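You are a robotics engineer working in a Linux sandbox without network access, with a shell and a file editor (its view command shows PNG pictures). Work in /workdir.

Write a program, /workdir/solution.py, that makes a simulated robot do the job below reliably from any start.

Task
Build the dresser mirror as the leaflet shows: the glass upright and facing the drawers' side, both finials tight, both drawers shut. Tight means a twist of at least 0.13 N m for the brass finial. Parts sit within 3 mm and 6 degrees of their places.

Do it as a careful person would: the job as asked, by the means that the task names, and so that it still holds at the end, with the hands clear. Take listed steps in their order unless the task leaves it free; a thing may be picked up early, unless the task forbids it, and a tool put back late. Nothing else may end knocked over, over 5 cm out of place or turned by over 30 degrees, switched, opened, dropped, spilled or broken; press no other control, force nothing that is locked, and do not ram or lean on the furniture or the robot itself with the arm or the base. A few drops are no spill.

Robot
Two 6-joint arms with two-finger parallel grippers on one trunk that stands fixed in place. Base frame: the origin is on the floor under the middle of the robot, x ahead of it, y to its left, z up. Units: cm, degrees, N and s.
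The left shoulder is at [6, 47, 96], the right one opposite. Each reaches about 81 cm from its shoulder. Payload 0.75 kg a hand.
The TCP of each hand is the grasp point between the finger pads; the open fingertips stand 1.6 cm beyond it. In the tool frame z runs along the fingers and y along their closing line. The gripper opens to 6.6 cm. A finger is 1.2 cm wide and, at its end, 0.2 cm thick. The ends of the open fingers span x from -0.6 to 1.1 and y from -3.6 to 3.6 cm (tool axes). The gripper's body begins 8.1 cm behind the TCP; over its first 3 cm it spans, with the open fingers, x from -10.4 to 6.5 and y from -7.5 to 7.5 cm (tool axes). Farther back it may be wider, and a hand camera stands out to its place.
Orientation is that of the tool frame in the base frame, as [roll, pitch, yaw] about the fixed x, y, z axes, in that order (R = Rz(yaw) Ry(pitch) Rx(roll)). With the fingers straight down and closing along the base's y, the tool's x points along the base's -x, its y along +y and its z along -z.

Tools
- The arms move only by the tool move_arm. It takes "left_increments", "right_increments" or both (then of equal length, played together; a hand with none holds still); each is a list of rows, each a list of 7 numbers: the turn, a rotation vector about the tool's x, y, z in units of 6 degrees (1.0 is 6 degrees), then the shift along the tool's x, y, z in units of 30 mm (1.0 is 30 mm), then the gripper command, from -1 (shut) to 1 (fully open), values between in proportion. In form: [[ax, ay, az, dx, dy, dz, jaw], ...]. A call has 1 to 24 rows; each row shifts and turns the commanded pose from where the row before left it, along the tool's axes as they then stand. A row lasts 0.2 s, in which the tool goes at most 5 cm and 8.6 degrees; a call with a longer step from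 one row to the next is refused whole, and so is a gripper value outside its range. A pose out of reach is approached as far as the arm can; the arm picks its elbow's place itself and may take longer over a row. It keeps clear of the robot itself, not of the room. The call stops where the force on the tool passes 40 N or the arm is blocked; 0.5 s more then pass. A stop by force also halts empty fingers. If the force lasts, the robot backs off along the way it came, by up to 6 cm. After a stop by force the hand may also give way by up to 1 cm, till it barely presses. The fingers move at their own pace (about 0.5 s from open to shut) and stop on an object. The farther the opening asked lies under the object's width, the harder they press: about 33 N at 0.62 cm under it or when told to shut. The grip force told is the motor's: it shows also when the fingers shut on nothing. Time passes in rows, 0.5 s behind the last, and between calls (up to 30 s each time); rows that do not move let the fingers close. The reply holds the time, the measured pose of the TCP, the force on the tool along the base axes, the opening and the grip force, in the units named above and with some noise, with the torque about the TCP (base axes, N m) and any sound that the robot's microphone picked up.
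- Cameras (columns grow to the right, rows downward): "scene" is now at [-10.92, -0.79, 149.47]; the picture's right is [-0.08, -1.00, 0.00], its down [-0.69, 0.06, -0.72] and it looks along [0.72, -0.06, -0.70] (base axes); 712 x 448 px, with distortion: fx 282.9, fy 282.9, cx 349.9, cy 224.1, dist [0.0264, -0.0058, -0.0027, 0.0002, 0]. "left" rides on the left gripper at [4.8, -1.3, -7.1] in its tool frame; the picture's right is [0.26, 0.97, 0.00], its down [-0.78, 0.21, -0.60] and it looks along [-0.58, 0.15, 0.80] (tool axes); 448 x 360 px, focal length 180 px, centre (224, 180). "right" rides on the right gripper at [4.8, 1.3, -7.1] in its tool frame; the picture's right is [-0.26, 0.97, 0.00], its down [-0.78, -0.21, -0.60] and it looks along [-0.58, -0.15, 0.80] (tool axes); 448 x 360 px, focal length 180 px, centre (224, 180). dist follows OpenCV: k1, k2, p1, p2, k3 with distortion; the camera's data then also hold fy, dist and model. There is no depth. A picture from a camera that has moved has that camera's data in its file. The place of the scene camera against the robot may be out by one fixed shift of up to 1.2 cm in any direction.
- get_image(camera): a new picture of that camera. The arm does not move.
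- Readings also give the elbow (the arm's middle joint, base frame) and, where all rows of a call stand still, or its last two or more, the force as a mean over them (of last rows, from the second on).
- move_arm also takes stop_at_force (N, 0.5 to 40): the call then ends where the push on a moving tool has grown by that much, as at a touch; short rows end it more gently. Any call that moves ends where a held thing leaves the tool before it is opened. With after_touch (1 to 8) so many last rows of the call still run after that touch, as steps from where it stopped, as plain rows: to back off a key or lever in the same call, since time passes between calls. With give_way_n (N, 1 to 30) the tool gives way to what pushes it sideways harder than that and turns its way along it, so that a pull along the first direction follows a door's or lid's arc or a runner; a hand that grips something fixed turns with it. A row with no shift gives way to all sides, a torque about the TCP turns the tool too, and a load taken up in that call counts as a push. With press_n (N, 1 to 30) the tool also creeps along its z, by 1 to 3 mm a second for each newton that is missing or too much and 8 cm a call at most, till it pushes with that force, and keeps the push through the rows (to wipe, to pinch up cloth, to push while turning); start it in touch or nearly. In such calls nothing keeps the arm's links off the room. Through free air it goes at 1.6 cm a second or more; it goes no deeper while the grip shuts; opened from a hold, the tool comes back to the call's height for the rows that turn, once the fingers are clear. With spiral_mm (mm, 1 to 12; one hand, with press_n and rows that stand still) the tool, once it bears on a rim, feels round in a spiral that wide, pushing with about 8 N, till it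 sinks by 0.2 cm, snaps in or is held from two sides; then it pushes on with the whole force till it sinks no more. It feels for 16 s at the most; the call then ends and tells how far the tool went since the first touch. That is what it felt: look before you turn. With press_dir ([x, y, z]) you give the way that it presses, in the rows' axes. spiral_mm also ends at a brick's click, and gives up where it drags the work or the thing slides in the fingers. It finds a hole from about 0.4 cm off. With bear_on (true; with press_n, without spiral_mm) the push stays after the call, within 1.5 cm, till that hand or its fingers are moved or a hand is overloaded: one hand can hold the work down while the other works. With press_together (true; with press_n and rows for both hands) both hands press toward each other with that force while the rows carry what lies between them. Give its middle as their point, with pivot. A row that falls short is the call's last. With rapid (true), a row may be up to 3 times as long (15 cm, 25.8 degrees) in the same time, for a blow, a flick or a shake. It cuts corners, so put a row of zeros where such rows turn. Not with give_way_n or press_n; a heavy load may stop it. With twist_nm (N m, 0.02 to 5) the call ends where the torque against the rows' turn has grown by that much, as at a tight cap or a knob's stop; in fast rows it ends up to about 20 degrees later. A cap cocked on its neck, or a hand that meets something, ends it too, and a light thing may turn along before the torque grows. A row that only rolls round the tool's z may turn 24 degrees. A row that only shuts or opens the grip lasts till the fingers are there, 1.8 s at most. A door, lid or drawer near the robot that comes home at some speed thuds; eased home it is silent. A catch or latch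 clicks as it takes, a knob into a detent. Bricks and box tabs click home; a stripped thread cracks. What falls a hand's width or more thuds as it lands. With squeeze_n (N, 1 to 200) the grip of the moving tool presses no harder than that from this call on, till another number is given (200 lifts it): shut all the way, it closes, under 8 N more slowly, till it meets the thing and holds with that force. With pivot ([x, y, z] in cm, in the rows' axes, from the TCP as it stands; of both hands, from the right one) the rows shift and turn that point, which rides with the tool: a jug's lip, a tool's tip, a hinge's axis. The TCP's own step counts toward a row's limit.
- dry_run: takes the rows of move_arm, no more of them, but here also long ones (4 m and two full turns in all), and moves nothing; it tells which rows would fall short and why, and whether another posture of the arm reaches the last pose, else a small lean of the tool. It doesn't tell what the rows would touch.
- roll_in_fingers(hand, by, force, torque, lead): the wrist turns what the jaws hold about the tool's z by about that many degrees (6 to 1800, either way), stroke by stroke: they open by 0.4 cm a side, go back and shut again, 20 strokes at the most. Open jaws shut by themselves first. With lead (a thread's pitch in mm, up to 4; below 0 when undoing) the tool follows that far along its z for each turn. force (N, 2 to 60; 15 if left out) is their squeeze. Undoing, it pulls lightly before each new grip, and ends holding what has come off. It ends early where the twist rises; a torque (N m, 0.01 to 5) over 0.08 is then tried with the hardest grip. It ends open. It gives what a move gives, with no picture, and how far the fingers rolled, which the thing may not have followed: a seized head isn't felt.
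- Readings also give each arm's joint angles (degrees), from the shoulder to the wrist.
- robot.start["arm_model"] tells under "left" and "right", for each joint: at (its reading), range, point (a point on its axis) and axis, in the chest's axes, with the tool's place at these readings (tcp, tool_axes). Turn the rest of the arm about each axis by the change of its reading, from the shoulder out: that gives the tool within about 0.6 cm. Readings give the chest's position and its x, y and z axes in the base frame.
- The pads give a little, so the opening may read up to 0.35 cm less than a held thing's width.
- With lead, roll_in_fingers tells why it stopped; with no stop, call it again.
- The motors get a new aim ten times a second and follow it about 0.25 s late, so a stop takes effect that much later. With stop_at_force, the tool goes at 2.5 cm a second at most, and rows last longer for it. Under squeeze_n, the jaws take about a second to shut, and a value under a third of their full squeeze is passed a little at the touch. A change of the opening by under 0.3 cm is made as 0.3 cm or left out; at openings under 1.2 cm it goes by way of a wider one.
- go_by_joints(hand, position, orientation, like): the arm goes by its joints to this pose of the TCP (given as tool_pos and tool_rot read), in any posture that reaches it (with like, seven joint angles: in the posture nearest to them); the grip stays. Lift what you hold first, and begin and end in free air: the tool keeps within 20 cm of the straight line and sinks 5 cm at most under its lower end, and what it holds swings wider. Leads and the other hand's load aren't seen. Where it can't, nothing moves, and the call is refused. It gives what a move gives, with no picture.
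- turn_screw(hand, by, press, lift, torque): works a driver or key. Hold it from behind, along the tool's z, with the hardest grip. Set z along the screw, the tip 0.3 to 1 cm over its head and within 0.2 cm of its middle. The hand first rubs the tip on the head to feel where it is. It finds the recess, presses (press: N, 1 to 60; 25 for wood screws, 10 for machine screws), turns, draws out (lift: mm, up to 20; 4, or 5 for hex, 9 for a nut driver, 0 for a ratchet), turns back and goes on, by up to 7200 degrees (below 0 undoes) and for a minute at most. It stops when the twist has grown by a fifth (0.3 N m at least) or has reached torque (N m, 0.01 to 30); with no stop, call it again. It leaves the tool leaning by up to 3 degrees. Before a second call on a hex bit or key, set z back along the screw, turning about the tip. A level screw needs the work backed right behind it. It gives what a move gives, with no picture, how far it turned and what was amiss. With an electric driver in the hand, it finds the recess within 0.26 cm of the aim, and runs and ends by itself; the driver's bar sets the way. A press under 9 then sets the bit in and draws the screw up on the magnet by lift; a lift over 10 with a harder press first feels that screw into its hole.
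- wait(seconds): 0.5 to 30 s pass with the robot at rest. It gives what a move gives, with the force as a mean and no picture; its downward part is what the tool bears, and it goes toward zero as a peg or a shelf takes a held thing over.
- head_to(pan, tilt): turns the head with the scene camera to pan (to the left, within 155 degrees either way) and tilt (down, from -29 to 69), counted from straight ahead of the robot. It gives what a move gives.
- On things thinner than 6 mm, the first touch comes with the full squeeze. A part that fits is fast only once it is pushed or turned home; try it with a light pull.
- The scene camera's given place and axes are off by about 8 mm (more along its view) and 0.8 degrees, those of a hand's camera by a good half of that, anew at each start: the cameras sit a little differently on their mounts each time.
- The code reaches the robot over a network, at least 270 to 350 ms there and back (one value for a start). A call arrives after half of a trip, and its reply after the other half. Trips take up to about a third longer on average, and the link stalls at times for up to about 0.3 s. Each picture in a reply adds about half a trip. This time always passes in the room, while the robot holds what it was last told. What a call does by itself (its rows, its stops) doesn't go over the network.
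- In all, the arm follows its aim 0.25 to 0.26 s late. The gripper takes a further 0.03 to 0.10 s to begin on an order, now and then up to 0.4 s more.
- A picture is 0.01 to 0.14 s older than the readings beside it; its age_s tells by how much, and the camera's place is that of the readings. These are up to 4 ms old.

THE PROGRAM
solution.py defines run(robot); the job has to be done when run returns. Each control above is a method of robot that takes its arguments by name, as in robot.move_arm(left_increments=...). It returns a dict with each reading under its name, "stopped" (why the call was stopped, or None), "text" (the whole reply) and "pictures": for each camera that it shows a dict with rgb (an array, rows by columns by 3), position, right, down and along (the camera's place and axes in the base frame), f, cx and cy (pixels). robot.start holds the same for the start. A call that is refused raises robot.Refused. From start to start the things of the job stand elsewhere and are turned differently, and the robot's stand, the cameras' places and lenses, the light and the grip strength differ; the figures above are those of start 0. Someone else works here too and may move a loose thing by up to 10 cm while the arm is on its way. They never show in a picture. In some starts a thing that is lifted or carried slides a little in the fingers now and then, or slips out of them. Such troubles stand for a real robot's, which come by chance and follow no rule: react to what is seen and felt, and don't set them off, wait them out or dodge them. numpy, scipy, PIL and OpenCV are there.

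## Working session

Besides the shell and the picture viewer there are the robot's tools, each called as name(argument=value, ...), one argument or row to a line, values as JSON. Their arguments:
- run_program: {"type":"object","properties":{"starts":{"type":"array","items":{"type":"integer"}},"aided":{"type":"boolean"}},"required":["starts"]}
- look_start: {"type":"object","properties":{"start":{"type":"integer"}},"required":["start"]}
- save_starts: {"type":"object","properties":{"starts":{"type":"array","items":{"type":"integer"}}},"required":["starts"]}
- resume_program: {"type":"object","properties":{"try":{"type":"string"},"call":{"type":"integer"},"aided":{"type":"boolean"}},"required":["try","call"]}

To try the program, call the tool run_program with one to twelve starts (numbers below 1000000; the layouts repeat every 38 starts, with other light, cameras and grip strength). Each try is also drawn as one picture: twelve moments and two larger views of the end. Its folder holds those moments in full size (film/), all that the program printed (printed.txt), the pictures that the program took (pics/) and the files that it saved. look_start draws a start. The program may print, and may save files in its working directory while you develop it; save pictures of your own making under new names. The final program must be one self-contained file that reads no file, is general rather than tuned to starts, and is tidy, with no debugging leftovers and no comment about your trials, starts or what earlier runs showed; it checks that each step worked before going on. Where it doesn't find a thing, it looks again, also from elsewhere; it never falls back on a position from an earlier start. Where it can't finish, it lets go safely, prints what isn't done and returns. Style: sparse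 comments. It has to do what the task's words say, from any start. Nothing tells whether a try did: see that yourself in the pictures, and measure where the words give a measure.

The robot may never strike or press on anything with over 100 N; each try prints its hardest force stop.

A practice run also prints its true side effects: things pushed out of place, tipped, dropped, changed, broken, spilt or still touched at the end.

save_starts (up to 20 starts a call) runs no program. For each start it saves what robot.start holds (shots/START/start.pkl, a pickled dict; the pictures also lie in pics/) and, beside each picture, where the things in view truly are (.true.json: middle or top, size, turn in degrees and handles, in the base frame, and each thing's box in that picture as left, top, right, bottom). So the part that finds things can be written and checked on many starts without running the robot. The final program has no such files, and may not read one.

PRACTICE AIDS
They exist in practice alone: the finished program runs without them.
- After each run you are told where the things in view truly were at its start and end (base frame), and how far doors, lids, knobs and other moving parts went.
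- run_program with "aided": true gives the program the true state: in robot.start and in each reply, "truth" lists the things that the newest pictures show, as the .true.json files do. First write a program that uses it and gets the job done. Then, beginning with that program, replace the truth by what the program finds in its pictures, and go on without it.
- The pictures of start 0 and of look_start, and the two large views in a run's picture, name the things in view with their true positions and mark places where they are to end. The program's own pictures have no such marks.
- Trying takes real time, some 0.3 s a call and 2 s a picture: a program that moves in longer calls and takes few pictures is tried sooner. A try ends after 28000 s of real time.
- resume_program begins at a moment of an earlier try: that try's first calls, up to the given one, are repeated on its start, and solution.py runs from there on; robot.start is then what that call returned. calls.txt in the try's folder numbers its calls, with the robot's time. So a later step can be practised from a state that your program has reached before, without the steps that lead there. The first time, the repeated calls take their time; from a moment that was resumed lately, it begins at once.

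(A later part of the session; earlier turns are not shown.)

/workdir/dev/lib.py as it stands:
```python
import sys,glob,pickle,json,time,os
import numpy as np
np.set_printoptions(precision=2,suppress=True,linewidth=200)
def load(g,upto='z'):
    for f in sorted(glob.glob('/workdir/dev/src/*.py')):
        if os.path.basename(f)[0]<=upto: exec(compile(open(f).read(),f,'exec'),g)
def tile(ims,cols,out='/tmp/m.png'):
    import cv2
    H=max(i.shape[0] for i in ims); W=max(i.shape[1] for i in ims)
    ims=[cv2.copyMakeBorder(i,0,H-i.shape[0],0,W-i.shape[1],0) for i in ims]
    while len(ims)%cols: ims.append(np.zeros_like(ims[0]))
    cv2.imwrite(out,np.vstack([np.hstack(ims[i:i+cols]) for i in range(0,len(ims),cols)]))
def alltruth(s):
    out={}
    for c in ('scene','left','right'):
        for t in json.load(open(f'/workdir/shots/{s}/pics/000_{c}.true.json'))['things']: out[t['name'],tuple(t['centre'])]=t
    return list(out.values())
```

```bash
cd /workdir/runs; cut -c1-200 011_start1/log.txt | sed -n 14,200p; echo; tail -32 011_start13/log.txt | cut -c1-200
```

```text
[11] find drawer True [(216, 0.91), (172, 0.9), (133, 0.6)] [ 36.69 -11.37  76.55]  dra err[-0.4 -0.6 -0.2] t0 1.1s
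[11] find drawer True [(170, 0.9), (62, 0.51), (-4, 0.43)] [53.61 20.09 76.57]  dra err[-0.2 -0.6 -0.1] t0 1.0s
[11] find finial True [(12, 0.92), (12, 0.78), (-2, 0.61)] [ 35.42 -31.86  75.93]  fin err[-0.5 -0.5 -0.2] t90 0.9s
[11] find finial True [(13, 0.74), (13, 0.73), (11, 0.75)] [ 34.02 -26.3   75.93]  fin err[-0.4 -0.4 -0.2] t90 1.7s
[11] CHECKPOINT surveyed
[11] slide [0.12 5.15 0.   0.  ] [  0. -10.   0.   0.] ['drawer'] [('right', np.int64(32), 17)]
[11] plan drawer right 0 cost 5.3 take 0.7 spot
[12]   mv l 15 at [ 32.1  49.3 108.7] miss [0.1  0.01 0.05 0.47 0.14 0.04] F [ 6.4 -0.7  3.3] w 6.59
[14]   mv r 31 at [38.3 -8.9 82.6] miss [-0.03 -0.05 -0.27 -0.2   0.1  -0.15] F [-6.7 -8.4  0.8] w 2.26
[15] look right boa:0.98/114 pli:0.82/174 upr:0.88/77 dra:0.65/188  pli err[-0.3 -0.6 -0.1] t0
[16]   mv r 4 at [38.  -8.8 80.1] miss [-0.13 -0.05 -0.19 -0.06  0.35  0.12] F [2.9 1.9 2.9] w 2.26
[17] look right boa:0.98/113 pli:0.89/149 upr:0.80/71 dra:0.64/158  pli err[-0.3 -0.6 -0.1] t0
[18]   mv r 3 at [38.2 -8.9 80.2] miss [ 0.02 -0.08 -0.1  -0.24 -0.02 -0.39] F [ 0.1  0.2 -5.1] w 2.26
[19]   mv r 6 at [38.2 -8.8 77.9] miss [ 0.02 -0.06  0.03 -0.13 -0.08 -0.4 ] F [-0.1 -0.9  2.3] w 2.26
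[20]   jaw r 0.0 -> 0.3 27.7 F [-0.5 -1.4  5.3]
[21]   mv r 5 at [38.1 -8.9 81.6] miss [-0.03 -0.06 -0.27  0.02  0.05 -0.05] F [ 0.  -0.2 -3.8] w 0.3
[22] look right boa:1.00/11 pli:0.85/181 dra:0.83/90  dra err[-0.3 -0.5  0.3] t0 pli err[-0.3 -0.5 -0.1] t0
[24]   mv r 29 at [ 57.2 -59.6  80.6] miss [ 0.35 -0.14 -0.07 -0.48 -0.63  0.19] F [3.7 0.  2.3] w 0.3
[25] look right dra:0.22/90  dra err[-0.8 -0.5  0.7] t9 pli err[-0.3 -0.5 -0.1] t0
[25] look right dra:0.64/88  dra err[-0.9 -0.5  0.3] t9 pli err[-0.3 -0.5 -0.1] t0
[25] look right dra:0.60/87  dra err[-0.9 -0.5  0.4] t9 pli err[-0.3 -0.5 -0.1] t0
[26]   mv r 5 at [ 56.9 -59.5  77.4] miss [-0.14 -0.01 -0.   -0.14  0.02 -0.05] F [-11.    2.3   3.4] w 0.3
[27]   mv r 5 at [ 57.2 -59.6  77.2] miss [ 0.16 -0.11  0.5  -0.07 -0.1   0.13] F [-8.6  1.8  9.4] w 0.3
[28]   jaw r 2.2 -> 2.18 0.0 F [-7.7  1.5  2.7]
[29]   mv r 6 at [ 57.7 -59.5  81.3] miss [-0.03  0.12 -0.24  0.03  0.4   0.05] F [-0.1 -0.2 -5. ] w 2.18
[30] look right dra:0.76/182  pli err[-0.3 -0.6 -0.1] t0
[30] CHECKPOINT parked
[30] slide [ 0.12  5.1   0.   -0.  ] [  0. -10.   0.   0.] [] [('right', np.int64(32), 17)]
[32]   mv r 33 at [ 52.2 -11.   84. ] miss [-0.06 -0.06 -0.5  -0.16  0.13  0.  ] F [-1.1  1.2  1.7] w 2.81
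[33] look right boa:0.93/106 pli:0.88/137 mir:0.93/50 rai:0.96/37  pli err[-0.2 -0.5 -0.1] t0
[34]   mv r 3 at [ 52.5 -11.   82.8] miss [-0.08 -0.1  -0.21 -0.36  0.32  0.  ] F [-10.8  -9.2   0.4] w 2.81
[35] look right boa:0.94/98 pli:0.81/128 mir:0.85/42 rai:0.94/21  pli err[-0.2 -0.5 -0.1] t0
[36]   mv r 3 at [ 52.5 -10.9  82.8] miss [-0.02  0.03 -0.14  0.01  0.19 -0.07] F [-1.5 -1.2 -4.4] w 2.81
[37]   mv r 4 at [ 52.7 -10.8  82.3] miss [-0.01  0.16  0.76  0.43 -0.39  0.25] F [-12.1  -7.4   8.2] w 2.77
[38]   mv r 3 at [ 52.8 -10.7  82.3] miss [ 0.1   0.24  0.78  0.43 -0.38  0.34] F [-13.6  -7.8   9.9] w 2.74
[39]   mv r 3 at [ 52.9 -10.7  82.3] miss [ 0.11  0.24  0.77  0.54 -0.59  0.17] F [-15.9 -11.   13.2] w 2.74
[40]   mv r 3 at [ 52.9 -10.6  82.3] miss [ 0.14  0.27  0.75  0.54 -0.69  0.18] F [-3.4  0.4 19.2] w 2.7
[41]   mv r 3 at [ 52.9 -10.6  82.2] miss [ 0.16  0.3   0.74  0.54 -0.69  0.18] F [-1.9  1.9 21.4] w 2.7
[42]   jaw r 0.0 -> 1.66 28.3 F [-13.8 -10.4  16.4]
[42] held 1.66 28.3 [-13.8 -10.4  16.4]
[43] look right boa:1.00/82 pli:0.81/96 mir:0.89/33 rai:1.00/51  pli err[-0.2 -0.7 -0. ] t0 pli err[-0.2 -0.7 -0. ] t0
[44]   mv r 8 at [ 49.1 -11.2  82.3] miss [ 0.81 -0.5  -0.08  0.23 -0.71 -1.86] F [14.5  8.9 -0.8] w 1.7
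[44] slid None 1.7 27.6 [14.5  8.9 -0.8] [-0.81  0.5   0.08 -0.23  0.71  1.86]
[45] look right pli:0.04/97 boa:0.96/26 rai:0.99/81  pli err[-1.3 -0.6  0.1] t0 pli err[-1.3 -0.6  0.1] t0
[45] look right pli:0.40/93 boa:0.96/26 rai:0.99/81  pli err[-1.3 -0.6  0.1] t0 pli err[-1.3 -0.6  0.1] t0
[45] look right boa:0.96/26 pli:0.87/93 rai:0.99/81  pli err[-0.2 -0.4  0.2] t0 pli err[-0.2 -0.4  0.2] t0
[45] in hand [ 0.99  0.17 -0.61 -0.13 -1.13 -4.07]
[46]   mv r 10 at [ 43.5 -11.   82.3] miss [ 0.86 -0.4  -0.13  0.4  -0.44 -1.58] F [10.2  6.4 -3.1] w 1.66
[46] slid None 1.66 28.4 [10.2  6.4 -3.1] [-0.86  0.4   0.13 -0.4   0.44  1.58]
[47] look right boa:0.98/40 pli:0.54/91 rai:0.98/65 fin:0.56/66  pli err[ 0.2 -0.2  0.3] t0 pli err[ 0.2 -0.2  0.3] t0
[47] look right fin:0.50/66 boa:0.97/38 pli:0.90/96 rai:0.91/66  pli err[-0.2 -0.3  0.1] t0 pli err[-0.2 -0.3  0.1] t0
[47] in hand [ 0.55  0.22 -0.59  0.29  0.28 -1.32]
[48]   mv r 9 at [ 38.7 -10.8  82.2] miss [ 0.7  -0.33 -0.18  0.12 -0.36 -1.88] F [11.3  6.8 -2.9] w 1.66
[48] slid None 1.66 28.2 [11.3  6.8 -2.9] [-0.7   0.33  0.18 -0.12  0.36  1.88]
[49] look right boa:0.10/21 pli:0.87/93 fin:0.86/61  pli err[-0.4 -0.3  0. ] t0 pli err[-0.4 -0.3  0. ] t0
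[49] in hand [ 0.59  0.23 -0.55  0.52  0.16 -1.51]
[50]   jaw r 2.75 -> 2.77 0.0 F [ 4.7  0.4 -4. ]
[51]   mv r 5 at [ 37.9 -11.   84.7] miss [ 0.   -0.16 -0.42 -0.31  0.21 -0.22] F [ 0.4 -0.8 -4.8] w 2.77
[52] look right boa:0.77/38 pli:0.86/144 rai:1.00/11 fin:0.72/74  pli err[-0.3 -0.3 -0.1] t0
[53] look head boa:0.98/353 pli:0.83/178 upr:0.86/111 upr:0.95/104 rai:0.90/119 dra:0.94/87 fin:0.81/53 fin:1.00/26  pli err[-0.3 -0.4 -0.1] t0
[53] CHECKPOINT slid
[53] CHECKPOINT placed
[53] cpu 14.566418915

[16]   mv r 3 at [ 56.9 -15.4  82.8] miss [-0.14  0.   -0.23 -0.1   0.13 -0.06] F [-12.7  -9.1   1.4] w 2.8
[17] look right dra:0.44/67 boa:0.99/111 pli:0.88/126 mir:0.91/44 rai:0.94/79  pli err[-0.4 -0.   0.1] t0
[18]   mv r 3 at [ 57.  -15.4  82.8] miss [-0.06  0.01 -0.22  0.01  0.02  0.04] F [-11.1  -7.   -0.2] w 2.8
[19]   mv r 4 at [ 57.4 -15.3  82. ] miss [-0.    0.13  0.44  0.11 -0.08  0.07] F [-13.2  -7.8   4.1] w 2.8
[20]   mv r 3 at [ 57.5 -15.2  82. ] miss [ 0.11  0.2   0.43  0.61 -0.57  0.31] F [-1.3  0.9 10.1] w 2.76
[21]   mv r 3 at [ 57.5 -15.3  82. ] miss [ 0.1   0.18  0.45  0.21 -0.39  0.01] F [-12.   -7.1   5.3] w 2.83
[22]   mv r 3 at [ 57.5 -15.2  82. ] miss [ 0.12  0.19  0.43  0.22 -0.59  0.21] F [ 0.1  2.2 11.8] w 2.8
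[23]   mv r 3 at [ 57.5 -15.2  82. ] miss [ 0.12  0.18  0.44  0.22 -0.49  0.21] F [ 7.7  6.2 12.9] w 2.83
[24]   jaw r 0.0 -> 1.65 23.7 F [ 5.1  4.9 14.5]
[24] held 1.65 23.7 [ 5.1  4.9 14.5]
[25] look right boa:0.98/91 pli:0.91/91 mir:0.94/68 rai:0.88/68  pli err[-0.4  0.   0.2] t0 pli err[-0.4  0.   0.2] t0
[26] move_arm {} -> stopped in row 8 (right hand): the held thing left the tool; the commanded pose is now the measured one | right joints allow a turn about the tool's z of: [310.0, -30.0] stopped in
[26]   mv r 8 at [ 53.1 -15.2  82.3] miss [ 0.41 -0.27  0.17  0.02 -0.51 -0.1 ] F [3.9 3.1 0.5] w 0.0
[26] slid stopped in row 8 (right hand): the held thing left the tool; the commanded pose is now the measured one 0.0 17.5 [3.9 3.1 0.5] [-0.41  0.27 -0.17 -0.02  0.51  0.1 ]
[27] look right pli:0.04/77 boa:1.00/11 rai:0.97/148  pli err[-2.9  0.5  0.4] t0 pli err[-2.9  0.5  0.4] t0
[27] look right pli:0.05/75 boa:1.00/11 rai:0.97/148  pli err[-2.9  0.5  0.4] t0 pli err[-2.9  0.5  0.4] t0
[27] look right upr:0.33/3 boa:1.00/11 pli:0.64/93 rai:0.98/148  pli err[-0.3  0.7  0.5] t0 pli err[-0.3  0.7  0.5] t0
[27] Traceback (most recent call last):
  File "solution.py", line 1816, in run
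    w.place_plinth(); checkpoint(w,'placed')
    ~~~~~~~~~~~~~~^^
  File "solution.py", line 1709, in place_plinth
    self.slide(*stretches[0])
    ~~~~~~~~~~^^^^^^^^^^^^^^^
  File "solution.py", line 1722, in slide
    self.check_hold(arm)
    ~~~~~~~~~~~~~~~^^^^^
  File "solution.py", line 1549, in check_hold
    raise Trouble(f"the {part.kind} has slipped from the fingers")
<run_path>.Trouble: the plinth has slipped from the fingers

[27] cpu 15.706222648999999
```

```bash
cd /workdir/dev; python3 - <<'E'
import cv2,glob
from lib import *
ims=[cv2.imread(f) for f in ['/workdir/runs/011_start1/o0035.jpg','/workdir/runs/011_start1/o0043.jpg','/workdir/runs/011_start13/o0025.jpg','/workdir/runs/011_start1/o0022.jpg']]
tile(ims,2)
E
```

```text
(no output)
```

View /tmp/m.png

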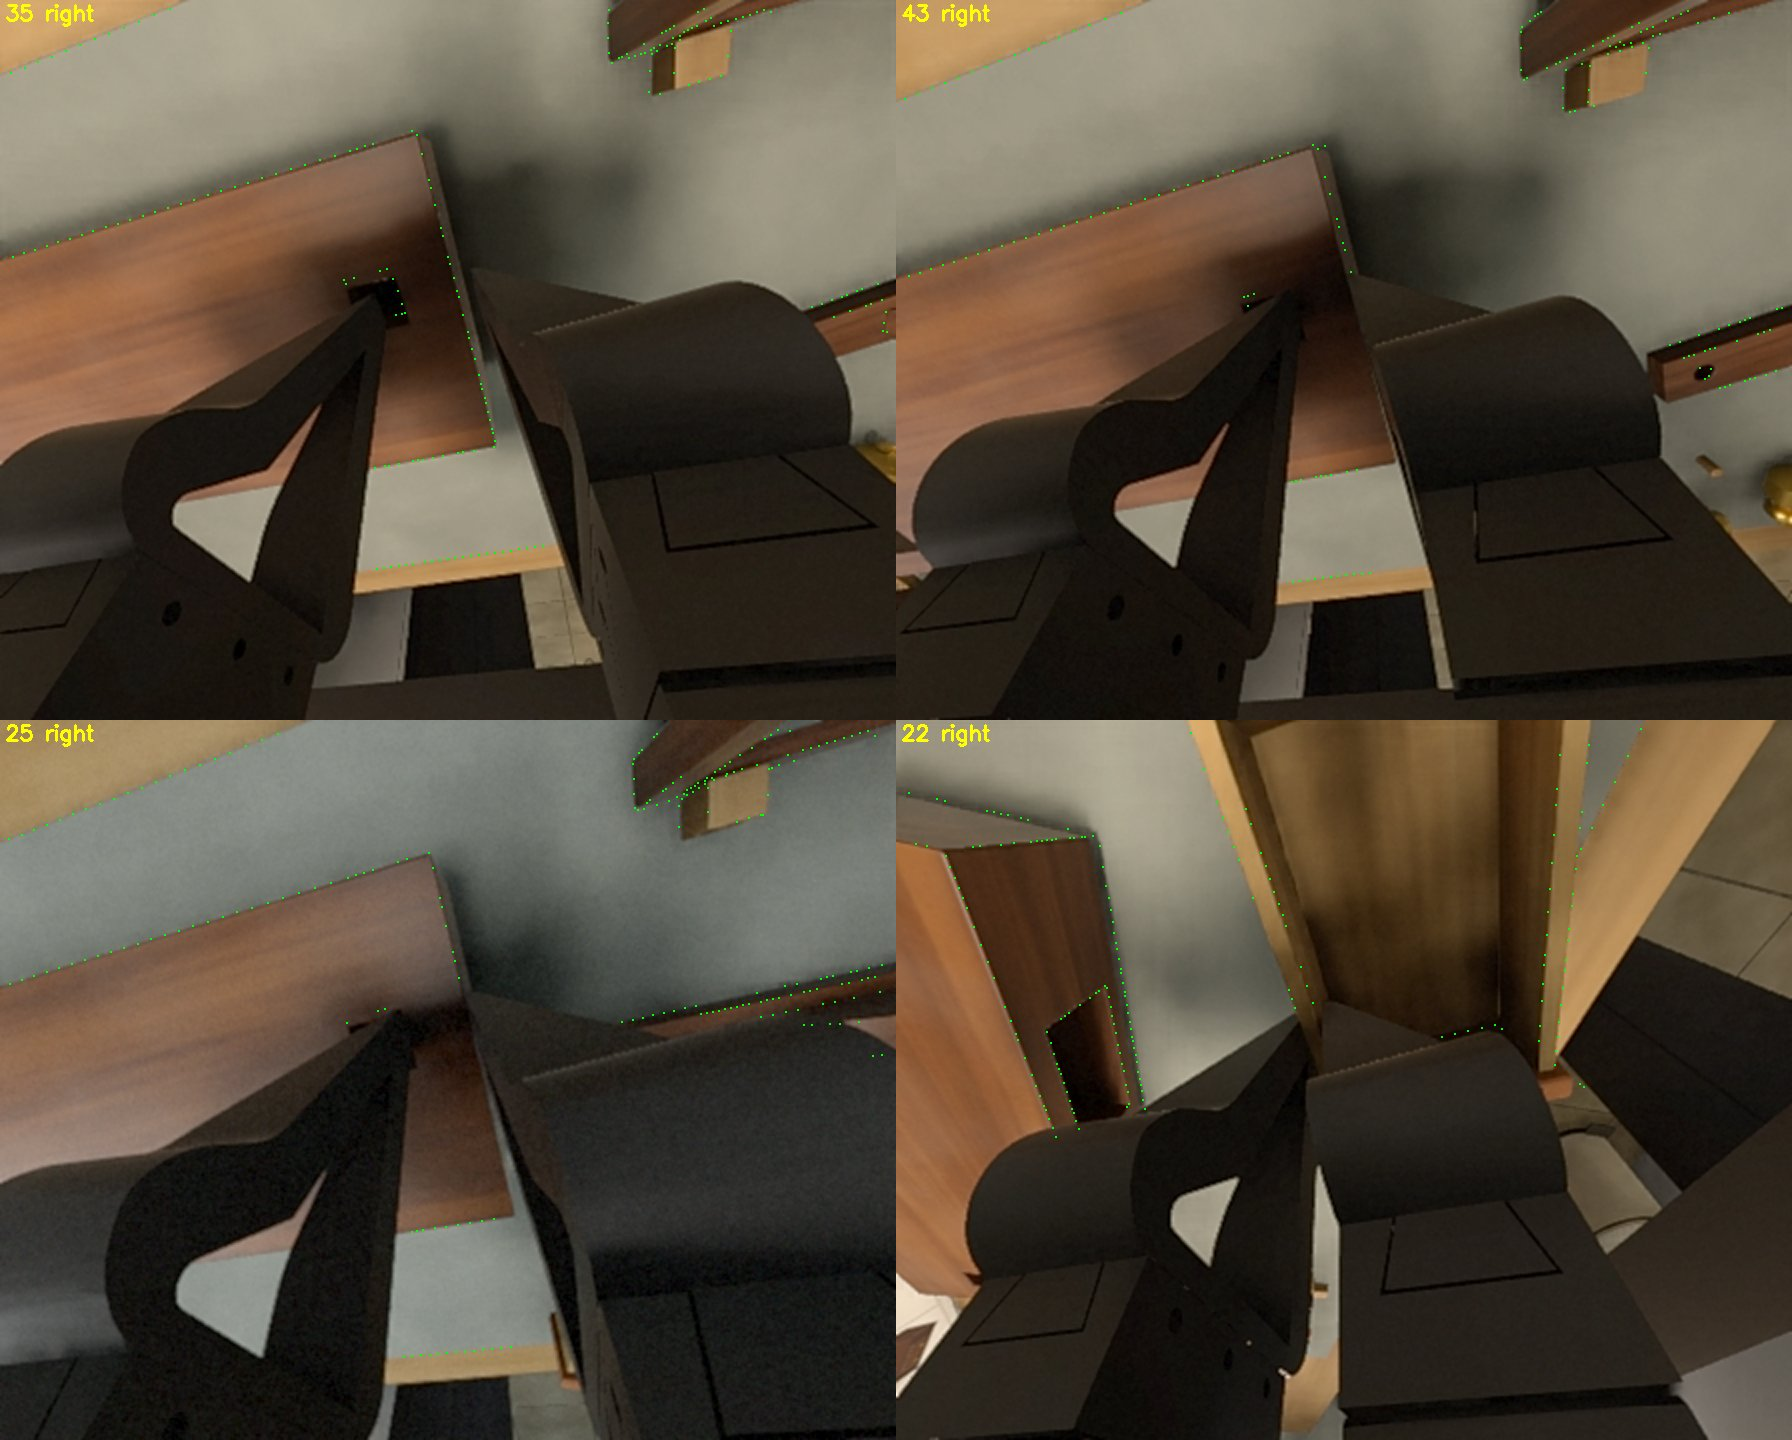

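```bash
cd /workdir/dev; cat par.json; echo; cat par.py | head -70; sed -n 1,106p fitdev.py | cut -c1-220; ls ../runs/011_start1 ../runs/011_start1/pics | head -80
```

```text
{"pl_foot": 0.1580064445390254, "mo_x": 8.804145137328058, "mo_y": 1.5176717496043297, "mo_w": 0.6951738093371926, "op_x0": 0.5456545401876827, "op_x1": 6.46979747708644, "op_z0": 1.3321797007883107, "op_z1": 4.76929081403095, "up_len": 16.498286831248755, "up_ten": 2.016568652843033, "te_w": 0.7434096410861254, "te_tap": 0.07455599496341503, "gr_z": 8.716665400720215, "gr_w": 0.42045031718946846, "gr_d": 0.5827845338100084, "st_r": 0.25965657185487223, "mi_w": 7.194324825642677, "mi_st": 1.165541443490154, "mi_h": 13.175870238208288, "mi_side": 13.035213839916166, "mi_tr": 11.94534064895337, "mi_br": 1.2631926303011936, "mi_b0": 0.12757724281710792, "mi_rt": 0.642290069287424, "mi_bt": 0.6497913482504245, "pin_z": 7.3825120186082165, "pin_r": 0.25848011700045626, "gl": 0.1, "ra_h": 1.1016865602121488, "ra_hole": 0.3843340679191516, "cr_w": 4.912216709603187, "cr_t": 1.1581177204396356, "ra_x": 8.845632319677193, "dr_w": 2.7384357352868336, "dr_l": 8.611319945309605, "dr_h": 3.171723629797509, "dr_z": -0.07238320697870211, "dr_t": 0.4087800532652835, "dr_fl": 0.43252476681588176, "dr_ft": 0.6210868914585461, "kn_r": 0.5543262651885849, "kn_s": 0.22174203847427051, "kn_z": 1.8483016085086472, "kn_a": 0.37836979772628, "kn_b": 1.03646151002424, "bo_t": 0.7910012233117149, "ba_x0": -29.012177637148802, "ba_x1": -18.981754336832832, "ba_w": 0.49407764256399067, "ba_y0": -13.00254715077216, "ba_y1": -3.002230343990326, "bl_x": 5.017037371901089, "bl_w": 0.8045803883711106, "bl_in": 0.7452566825213693, "bl_out": 1.9565072440100753, "mi_cx": 25.044193146694788, "mi_cy": 11.522842268593585, "pg_x0": 21.94629710902705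, "pg_x1": 27.013658578442573, "pg_y": -9.024398077528454, "pg_r": 0.2655536809679646, "pg_h": 1.018870987915031, "f_r0": 0.85, "f_z0": 0.35, "f_z1": 0.7, "f_r1": 0.55, "f_z2": 1.2, "f_z3": 1.65, "f_z4": 2.6, "f_z5": 3.15, "f_r5": 0.35, "f_r6": 0.28, "f_b": 0.28, "f_r2": 0.6}
import json,os
PAR=dict(
 pl_foot=0.3, mo_x=8.8, mo_y=2.0, mo_w=0.75, op_x0=0.6, op_x1=6.2, op_z0=1.1, op_z1=4.0,
 up_len=16.8, up_ten=1.7, te_w=0.75, te_tap=0.1, gr_z=8.8, gr_w=0.45, gr_d=0.55, st_r=0.27,
 mi_w=7.4, mi_st=1.3, mi_h=13.3, mi_side=13.0, mi_tr=11.3, mi_br=1.2, mi_b0=0.0, mi_rt=0.55, mi_bt=0.55, pin_z=7.0, pin_r=0.3, gl=0.1,
 ra_h=1.1, ra_hole=0.38, cr_w=5.2, cr_t=0.9, ra_x=8.8,
 dr_w=2.7, dr_l=8.4, dr_h=2.8, dr_z=0.2, dr_t=0.4, dr_fl=0.5, dr_ft=0.6, kn_r=0.65, kn_s=0.25, kn_z=1.8, kn_a=0.8, kn_b=1.3,
 bo_t=0.9, ba_x0=-29.8, ba_x1=-19.3, ba_w=0.45, ba_y0=-12.5, ba_y1=-2.5, bl_x=5.3, bl_w=0.8, bl_in=0.65, bl_out=2.0, mi_cx=25.0, mi_cy=11.5, pg_x0=25., pg_x1=31., pg_y=-8., pg_r=0.25, pg_h=0.9,
 f_r0=0.85, f_z0=0.35, f_z1=0.7, f_r1=0.55, f_z2=1.2, f_z3=1.65, f_z4=2.6, f_z5=3.15, f_r5=0.35, f_r6=0.28, f_b=0.28, f_r2=0.6)
if os.path.exists('/workdir/dev/par.json'): PAR.update(json.load(open('/workdir/dev/par.json')))
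def make(g,P=None):
    P=type('P',(),P or PAR); box,lathe,arch,Shape,shift,turn=[g[k] for k in 'box lathe arch Shape shift turn'.split()]
    WOOD,PALE,BRASS,BOARD,TABLE,HOLE,GLASS=[g[k] for k in 'WOOD PALE BRASS BOARD TABLE HOLE GLASS'.split()]
    X,Y,Z,DEG=g['X'],g['Y'],g['Z'],g['DEG']
    def plinth():
        s=box(-11.2,11.2,-5.2,5.2,P.pl_foot,5.8,WOOD)
        for k in (-1,1):
            s+=box(k*P.mo_x-P.mo_w,k*P.mo_x+P.mo_w,P.mo_y-P.mo_w,P.mo_y+P.mo_w,5.79,5.805,HOLE)
            s+=box(k*P.op_x0,k*P.op_x1,-5.205,-5.19,P.op_z0,P.op_z1,HOLE)
        return Shape(s)
    def upright():
        s=box(-1.1,1.1,-1,1,0,P.gr_z,WOOD)+box(-1.1,1.1-P.gr_d,-1,1,P.gr_z,P.up_len,WOOD)
        for k in (-1,1): s+=box(1.1-P.gr_d,1.1,k*P.gr_w,k,P.gr_z,P.up_len,WOOD)
        s+=box(-P.te_w,P.te_w,-P.te_w,P.te_w,0,-P.up_ten,PALE,P.te_tap)
        s+=lathe([(P.up_len,P.st_r),(20.9-P.up_ten,P.st_r)],BRASS)
        return Shape(s)
    def mirror():
        i=P.mi_w-P.mi_st
        s=arch(i,2*P.mi_rt,P.mi_tr,P.mi_side,14.2,WOOD)+box(-i,i,-P.mi_bt,P.mi_bt,P.mi_b0,P.mi_br,WOOD)+box(-i,i,-P.gl,P.gl,P.mi_br,P.mi_tr,GLASS)
        for k in (-1,1):
            s+=box(k*i,k*P.mi_w,-.7,.7,0,P.mi_h,WOOD)+lathe([(P.mi_w,P.pin_r),(8.2,P.pin_r)],BRASS,shift(z=P.pin_z)@turn(Y,k*90*DEG))
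        return Shape(s)
    def rail():
        s=box(-10.4,10.4,-1.2,1.2,0,P.ra_h,WOOD)+arch(P.cr_w,P.cr_t,P.ra_h-.05,P.ra_h,3.6,WOOD)
        for k in (-1,1): s+=lathe([(-.005,P.ra_hole),(P.ra_h+.005,P.ra_hole)],HOLE,shift(k*P.ra_x))
        return Shape(s)
    def drawer():
        w,t,l=P.dr_w,P.dr_t,P.dr_l; z0,z1=P.dr_z,P.dr_z+P.dr_h
        s=box(-3.2,3.2,-P.dr_ft,0,0,3.6,WOOD)+box(-w,w,0,l,z0,z0+P.dr_fl,PALE)+box(-w,w,l-t,l,z0,z1,PALE)
        for k in (-1,1): s+=box(k*(w-t),k*w,0,l,z0,z1,PALE)
        e=10.7-l-P.dr_ft
        s+=lathe([(0,P.kn_s),(P.kn_a,P.kn_s),(P.kn_b,P.kn_r),(e,P.kn_r)],BRASS,shift(0,-P.dr_ft,P.kn_z)@turn(X,90*DEG))
        return Shape(s)
    def finial():
        s=lathe([(0,P.f_r0),(P.f_z0,P.f_r0),(P.f_z1,P.f_r1),(P.f_z2,P.f_r2),(P.f_z3,1.2),(P.f_z4,1.2),(P.f_z5,P.f_r5),(3.7,P.f_r6)],BRASS)
        s+=lathe([(-.005,P.f_b),(.01,P.f_b)],HOLE)
        return Shape(s)
    def board():
        s=box(-37,37,-16,16,-P.bo_t,0,BOARD)
        for x in (P.ba_x0,P.ba_x1): s+=box(x-P.ba_w,x+P.ba_w,P.ba_y0,P.ba_y1,0,.8,PALE)
        for k in (-1,1):
            for j in (-1,1): s+=box(P.mi_cx+k*P.bl_x-P.bl_w,P.mi_cx+k*P.bl_x+P.bl_w,P.mi_cy+j*P.bl_in,P.mi_cy+j*P.bl_out,0,1.6,PALE)
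        for x in (P.pg_x0,P.pg_x1): s+=lathe([(0,P.pg_r),(P.pg_h,P.pg_r)],PALE,shift(x,P.pg_y))
        return Shape(s)
    return dict(plinth=plinth,upright=upright,mirror=mirror,rail=rail,drawer=drawer,finial=finial,board=board)
FP=dict(tx0=-.45,tx1=.45,ty=0.0,tz0=1.55,tz1=1.65,tt=.12,x0=-1.65,x1=1.3,y0=.47,y1=2.3)
if os.path.exists('/workdir/dev/fpar.json'): FP.update(json.load(open('/workdir/dev/fpar.json')))
def finger(g,s,P=None):
    P=type('P',(),P or FP); Solid,box,lathe,shift,turn,Shape=[g[k] for k in 'Solid box lathe shift turn Shape'.split()]
    a=[(P.tx0,s*P.ty,P.tz0),(P.tx1,s*P.ty,P.tz1),(P.tx1,s*(P.ty+P.tt),P.tz1),(P.tx0,s*(P.ty+P.tt),P.tz0)]
    b=[(P.x0,s*P.y0,-3.5),(P.x1,s*P.y0,-3.5),(P.x1,s*P.y1,-3.5),(P.x0,s*P.y1,-3.5)]
    return Shape([Solid(a,b,g['ROBOT'])])
def knuckle(g,s):
    out=[(-1.8,-3.4),(1.35,-3.4),(2.05,-4.4),(2.2,-5.2),(1.8,-9.0),(-2.3,-9.0),(-2.3,-5.4)]
    return g['Shape']([g['Solid'](*[[(x,s*y,z) for x,z in out] for y in (.45,2.6)],g['ROBOT'])])
import sys,pickle,json,glob,re
g={}
exec(open('/workdir/dev/src/a_geometry.py').read()+open('/workdir/dev/src/b_solids.py').read(),g)
globals().update({k:v for k,v in g.items() if not k.startswith('__')})
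import par
np.set_printoptions(precision=2,suppress=True,linewidth=200)
class Pic:
    def __init__(s,p):
        s.rgb=p['rgb']; s.f=p['f']; s.c=np.array([p['cx'],p['cy']],float)-0.5
        s.C=pose(Rotation.from_matrix(np.column_stack([p['right'],p['down'],p['along']])).as_matrix(),p['position'])
        s.h,s.w=s.rgb.shape[:2]
        L=np.log(s.rgb.astype(np.float32)+25)
        F=np.dstack([L.mean(2),1.2*(L[...,0]-L[...,1]),0.8*(L[...,1]-L[...,2])])
        s.F=cv2.GaussianBlur(F,(0,0),.6)
        s.I=cv2.GaussianBlur(s.rgb.astype(np.float32),(0,0),.6)
    def proj(s,C,P):
        Q=apply(inv(C),P); return Q[:,:2]/np.maximum(Q[:,2:],1e-3)*s.f+s.c,Q[:,2]
    def rays(s,C,uv):
        d=np.column_stack([(uv-s.c)/s.f,np.ones(len(uv))]); d/=np.linalg.norm(d,axis=1,keepdims=True); return d@C[:3,:3].T
def edges(pic,C,items,k,gapx=2.5):
    sh,T=items[k]; eye=C[:3,3]
    i=sh.outline(apply(inv(T),eye)); P=apply(T,sh.points[i]); uv,z=pic.proj(C,P)
    t=pic.proj(C,P+.02*sh.tangents[i]@T[:3,:3].T)[0]-uv; t/=np.linalg.norm(t,axis=1,keepdims=True)+1e-9
    ok=(z>1)&(uv[:,0]>4)&(uv[:,1]>4)&(uv[:,0]<pic.w-5)&(uv[:,1]<pic.h-5)
    i,P,uv,t=i[ok],P[ok],uv[ok],t[ok]; n=np.column_stack([-t[:,1],t[:,0]])
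    if not len(i): return None
    d,m,nn,o=[a.reshape(2,len(i),*a.shape[1:]) for a in cast(items,eye,pic.rays(C,np.vstack([uv-.4*n,uv+.4*n])))]
    r=np.linalg.norm(P-eye,axis=1); tol=.08+r*2.5/pic.f
    own=((o==k)&(np.abs(d-r)<tol)).any(0)&(d.min(0)>r-tol)
    real=(m[0]!=m[1])|((nn[0]*nn[1]).sum(1)<.75)|(np.abs(d[0]-d[1])>2*tol)
    ok=np.flatnonzero(own&real&(m!=ROBOT).all(0) if items[k][0].solids[0].material!=ROBOT else own&(m[0]!=m[1]))
    key=np.column_stack([np.floor(uv[ok]/gapx),np.round(np.arctan2(t[ok,1],t[ok,0])%np.pi/.8)%4,np.round(r[ok]/50)])
    ok=ok[np.unique(key,axis=0,return_index=True)[1]] if len(ok) else ok
    if not len(ok): return None
    return dict(i=i[ok],P=P[ok],uv=uv[ok],n=n[ok],m=m[:,ok].T,k=k,nn=nn[:,ok])
def profile(pic,e,R):
    s=np.arange(-R-1,R+1.01,.5); t=np.column_stack([e['n'][:,1],-e['n'][:,0]])
    F=0
    for a in (-1.2,0,1.2):
        p=(e['uv'][:,None]+s[None,:,None]*e['n'][:,None]+a*t[:,None]).astype(np.float32)
        F=F+cv2.remap(pic.I,p[...,0],p[...,1],cv2.INTER_LINEAR,borderMode=cv2.BORDER_REPLICATE)/3
    G=np.linalg.norm(F[:,2:]-F[:,:-2],axis=2)
    G=G/(ndimage.uniform_filter1d(F.mean(2),9,axis=1)[:,1:-1]+30)
    return s[1:-1],G
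def match(pic,e,sig):
    s,G=profile(pic,e,math.ceil(2.5*sig))
    a,b,c=G[:,:-2],G[:,1:-1],G[:,2:]; s=s[1:-1]
    W=((b>=a)&(b>c))*b**2/(b**2+.1**2)*np.exp(-.5*(s/sig)**2)
    j=W.argmax(1); r=np.arange(len(j))
    off=s[j]+.25*(a-c)[r,j]/np.minimum((a-2*b+c)[r,j],-1e-6)*(W[r,j]>0)
    return off,W[r,j]
def jac(pic,C,P,n,origin):
    Q=apply(inv(C),P)
    gq=pic.f/Q[:,2:]*np.column_stack([n,-(n*Q[:,:2]).sum(1)/Q[:,2]])@C[:3,:3].T
    return np.hstack([gq,np.cross(P-origin,gq)])
def draw(pic,C,items,ks,scale=2,flip=False):
    im=cv2.resize((255*(pic.rgb/255.)**.75).astype(np.uint8)[...,::-1],None,fx=scale,fy=scale,interpolation=cv2.INTER_CUBIC).copy()
    for k in ks:
        e=edges(pic,C,items,k)
        if e is None: continue
        for u in (e['uv']+.5)*scale-.5: cv2.circle(im,(int(round(u[0]*8)),int(round(u[1]*8))),6,(0,255,0),-1,cv2.LINE_AA,3)
    return im[::-1,::-1].copy() if flip else im
def Rzp(yaw,p): return pose(rot(Z*yaw*DEG),p)
def truth_items(tr):
    out=[]; by=[t for t in tr if 'board' in t['name']]; byaw=by[0]['yaw'] if by else -90
    for t in tr:
        n=t['name'].split()[-1]; c=np.array(t['centre'],float); B=Rzp(t['yaw'],[c[0],c[1],74.9])
        if n in('plinth','rail','mirror','board'): out.append((n,B))
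        if n=='drawer': out.append((n,B@shift(0,-5.35+10.7-par.PAR['dr_l'],0)))
        if n=='upright':
            a=rot(Z*byaw*DEG)@[-1,0,0]; out.append((n,pose(frame(a,Z),c)@shift(z=-10.45+par.PAR['up_ten'])))
        if n=='finial': out.append((n,pose(None,c)))
    return out
def tile(ims,cols,out='/tmp/m.png'):
    H=max(i.shape[0] for i in ims); W=max(i.shape[1] for i in ims)
    ims=[cv2.copyMakeBorder(i,0,H-i.shape[0],0,W-i.shape[1],0) for i in ims]
    while len(ims)%cols: ims.append(np.zeros_like(ims[0]))
    cv2.imwrite(out,np.vstack([np.hstack(ims[i:i+cols]) for i in range(0,len(ims),cols)]))
import base0
def omaps(pic):
    if not hasattr(pic,'om'):
        gx,gy=[cv2.Sobel(pic.I,cv2.CV_32F,*d,scale=1/8) for d in ((1,0),(0,1))]
        den=cv2.blur(pic.I.mean(2),(5,5))+30
        xx,xy,yy=[cv2.GaussianBlur((a*b).sum(2),(0,0),.8)/den**2 for a,b in((gx,gx),(gx,gy),(gy,gy))]
        out=[]
        for a in np.arange(12)*np.pi/12:
            c,s=np.cos(a),np.sin(a); v=np.maximum(c*c*xx+2*c*s*xy+s*s*yy-4*(s*s*xx-2*c*s*xy+c*c*yy),0)
            out.append(cv2.GaussianBlur((v/(v+.08**2)).astype(np.float32),(0,0),1.))
        pic.om=np.array(out)
    return pic.om
rng=np.random.default_rng(0)
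def search(pic,C,es,sd,extra=None):
    P=np.vstack([e['P'] for e in es]); n=np.vstack([e['n'] for e in es]); uv=np.vstack([e['uv'] for e in es])
    i=rng.permutation(len(P))[:250]; P,n,uv=P[i],n[i],uv[i]
    Ju,Jv=[-jac(pic,C,P,np.tile(a,(len(P),1)),C[:3,3]) for a in np.eye(2)]
    o=np.round(np.arctan2(n[:,1],n[:,0])/np.pi*12).astype(int)%12; M=omaps(pic)
    def sc(x):
        u=np.clip(uv[:,0]+(x*sd)@Ju.T+.5,0,pic.w-1).astype(int); v=np.clip(uv[:,1]+(x*sd)@Jv.T+.5,0,pic.h-1).astype(int)
        return M[o,v,u].mean(1)-.002*(x**2).sum(1)
    x=rng.normal(size=(6000,6))
    for s in (.4,.25,.15,.08,.04):
        x=x[np.argsort(-sc(x))[:40]]; x=np.vstack([x,np.repeat(x,40,0)+rng.normal(size=(1600,6))*s])
    v=sc(x); return x[v.argmax()]*sd,v.max()
def hand_items(h,w,C,mount,P=None):
    T=C@inv(mount)
    return [(par.finger(g,s,P),T@shift(y=s*w/2)) for s in (1,-1)]+[(par.knuckle(g,s),T@shift(y=s*w/2)) for s in (1,-1)]
../runs/011_start1:
calls.txt
ck0011.pkl
ck0030.pkl
ck0053.pkl
film
film.png
log.txt
o0009.jpg
o0010.jpg
o0011.jpg
o0015.jpg
o0017.jpg
o0022.jpg
o0025.jpg
o0030.jpg
o0033.jpg
o0035.jpg
o0043.jpg
o0045.jpg
o0047.jpg
o0049.jpg
o0052.jpg
o0053.jpg
pics
printed.txt
solution.py

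../runs/011_start1/pics:
000_left.json
000_left.png
000_right.json
000_right.png
000_scene.json
000_scene.png
001_left.json
001_left.png
003_right.json
003_right.png
007_scene.json
007_scene.png
011_scene.json
011_scene.png
012_left.json
012_left.png
013_right.json
013_right.png
019_right.json
019_right.png
022_right.json
022_right.png
028_right.json
028_right.png
032_right.json
032_right.png
038_right.json
038_right.png
042_right.json
042_right.png
045_right.json
045_right.png
055_right.json
055_right.png
057_right.json
057_right.png
060_right.json
060_right.png
063_right.json
063_right.png
066_right.json
066_right.png
067_scene.json
067_scene.png
```

```bash
cd /workdir/dev; df -h /workdir | tail -1; cat ../runs/011_start1/pics/042_right.json; echo; head -c 600 ../runs/011_start1/calls.txt; python3 - <<'E'
import cv2
from lib import *
ims=[]
for f,(u,v) in [('011_start1/o0033',(380,250)),('011_start1/o0035',(400,290)),('011_start13/o0015',(400,250)),('011_start13/o0017',(400,290))]:
    im=cv2.imread(f'/workdir/runs/{f}.jpg'); ims.append(cv2.resize(im[max(v-190,0):v+190,u-190:u+190],None,fx=2,fy=2,interpolation=cv2.INTER_CUBIC))
tile(ims,2)
E
```

```text
/dev/vda        252G  2.3G   79G   3% /
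{"position": [56.41, -11.87, 91.6], "right": [-0.2398, -0.9686, -0.0657], "down": [-0.8447, 0.1749, 0.5059], "along": [-0.4785, 0.1768, -0.8601], "f": 179.5, "cx": 224.0, "cy": 180.0, "age_s": 0.07}
1 0.2 s get_image
2 4.3 s move_arm
3 4.7 s get_image
4 8.0 s move_arm
5 9.4 s head_to
6 9.8 s get_image
7 14.4 s move_arm
8 18.5 s move_arm
9 18.9 s get_image
10 19.5 s get_image
11 20.2 s get_image
12 33.8 s move_arm
13 39.5 s move_arm
14 42.0 s move_arm
15 42.4 s get_image
16 44.6 s move_arm
17 45.1 s get_image
18 47.1 s move_arm
19 49.4 s move_arm
20 50.9 s move_arm
21 52.9 s move_arm
22 53.2 s get_image
23 59.3 s move_arm
24 61.4 s move_arm
25 61.7 s get_image
26 64.2 s move_arm
27 66.3 s move_arm
28 67.8 s move_arm
29 70.0 s move_arm
30 70.3 s get_image
31 76.6 s move_arm
32 79.6 s move_a
```

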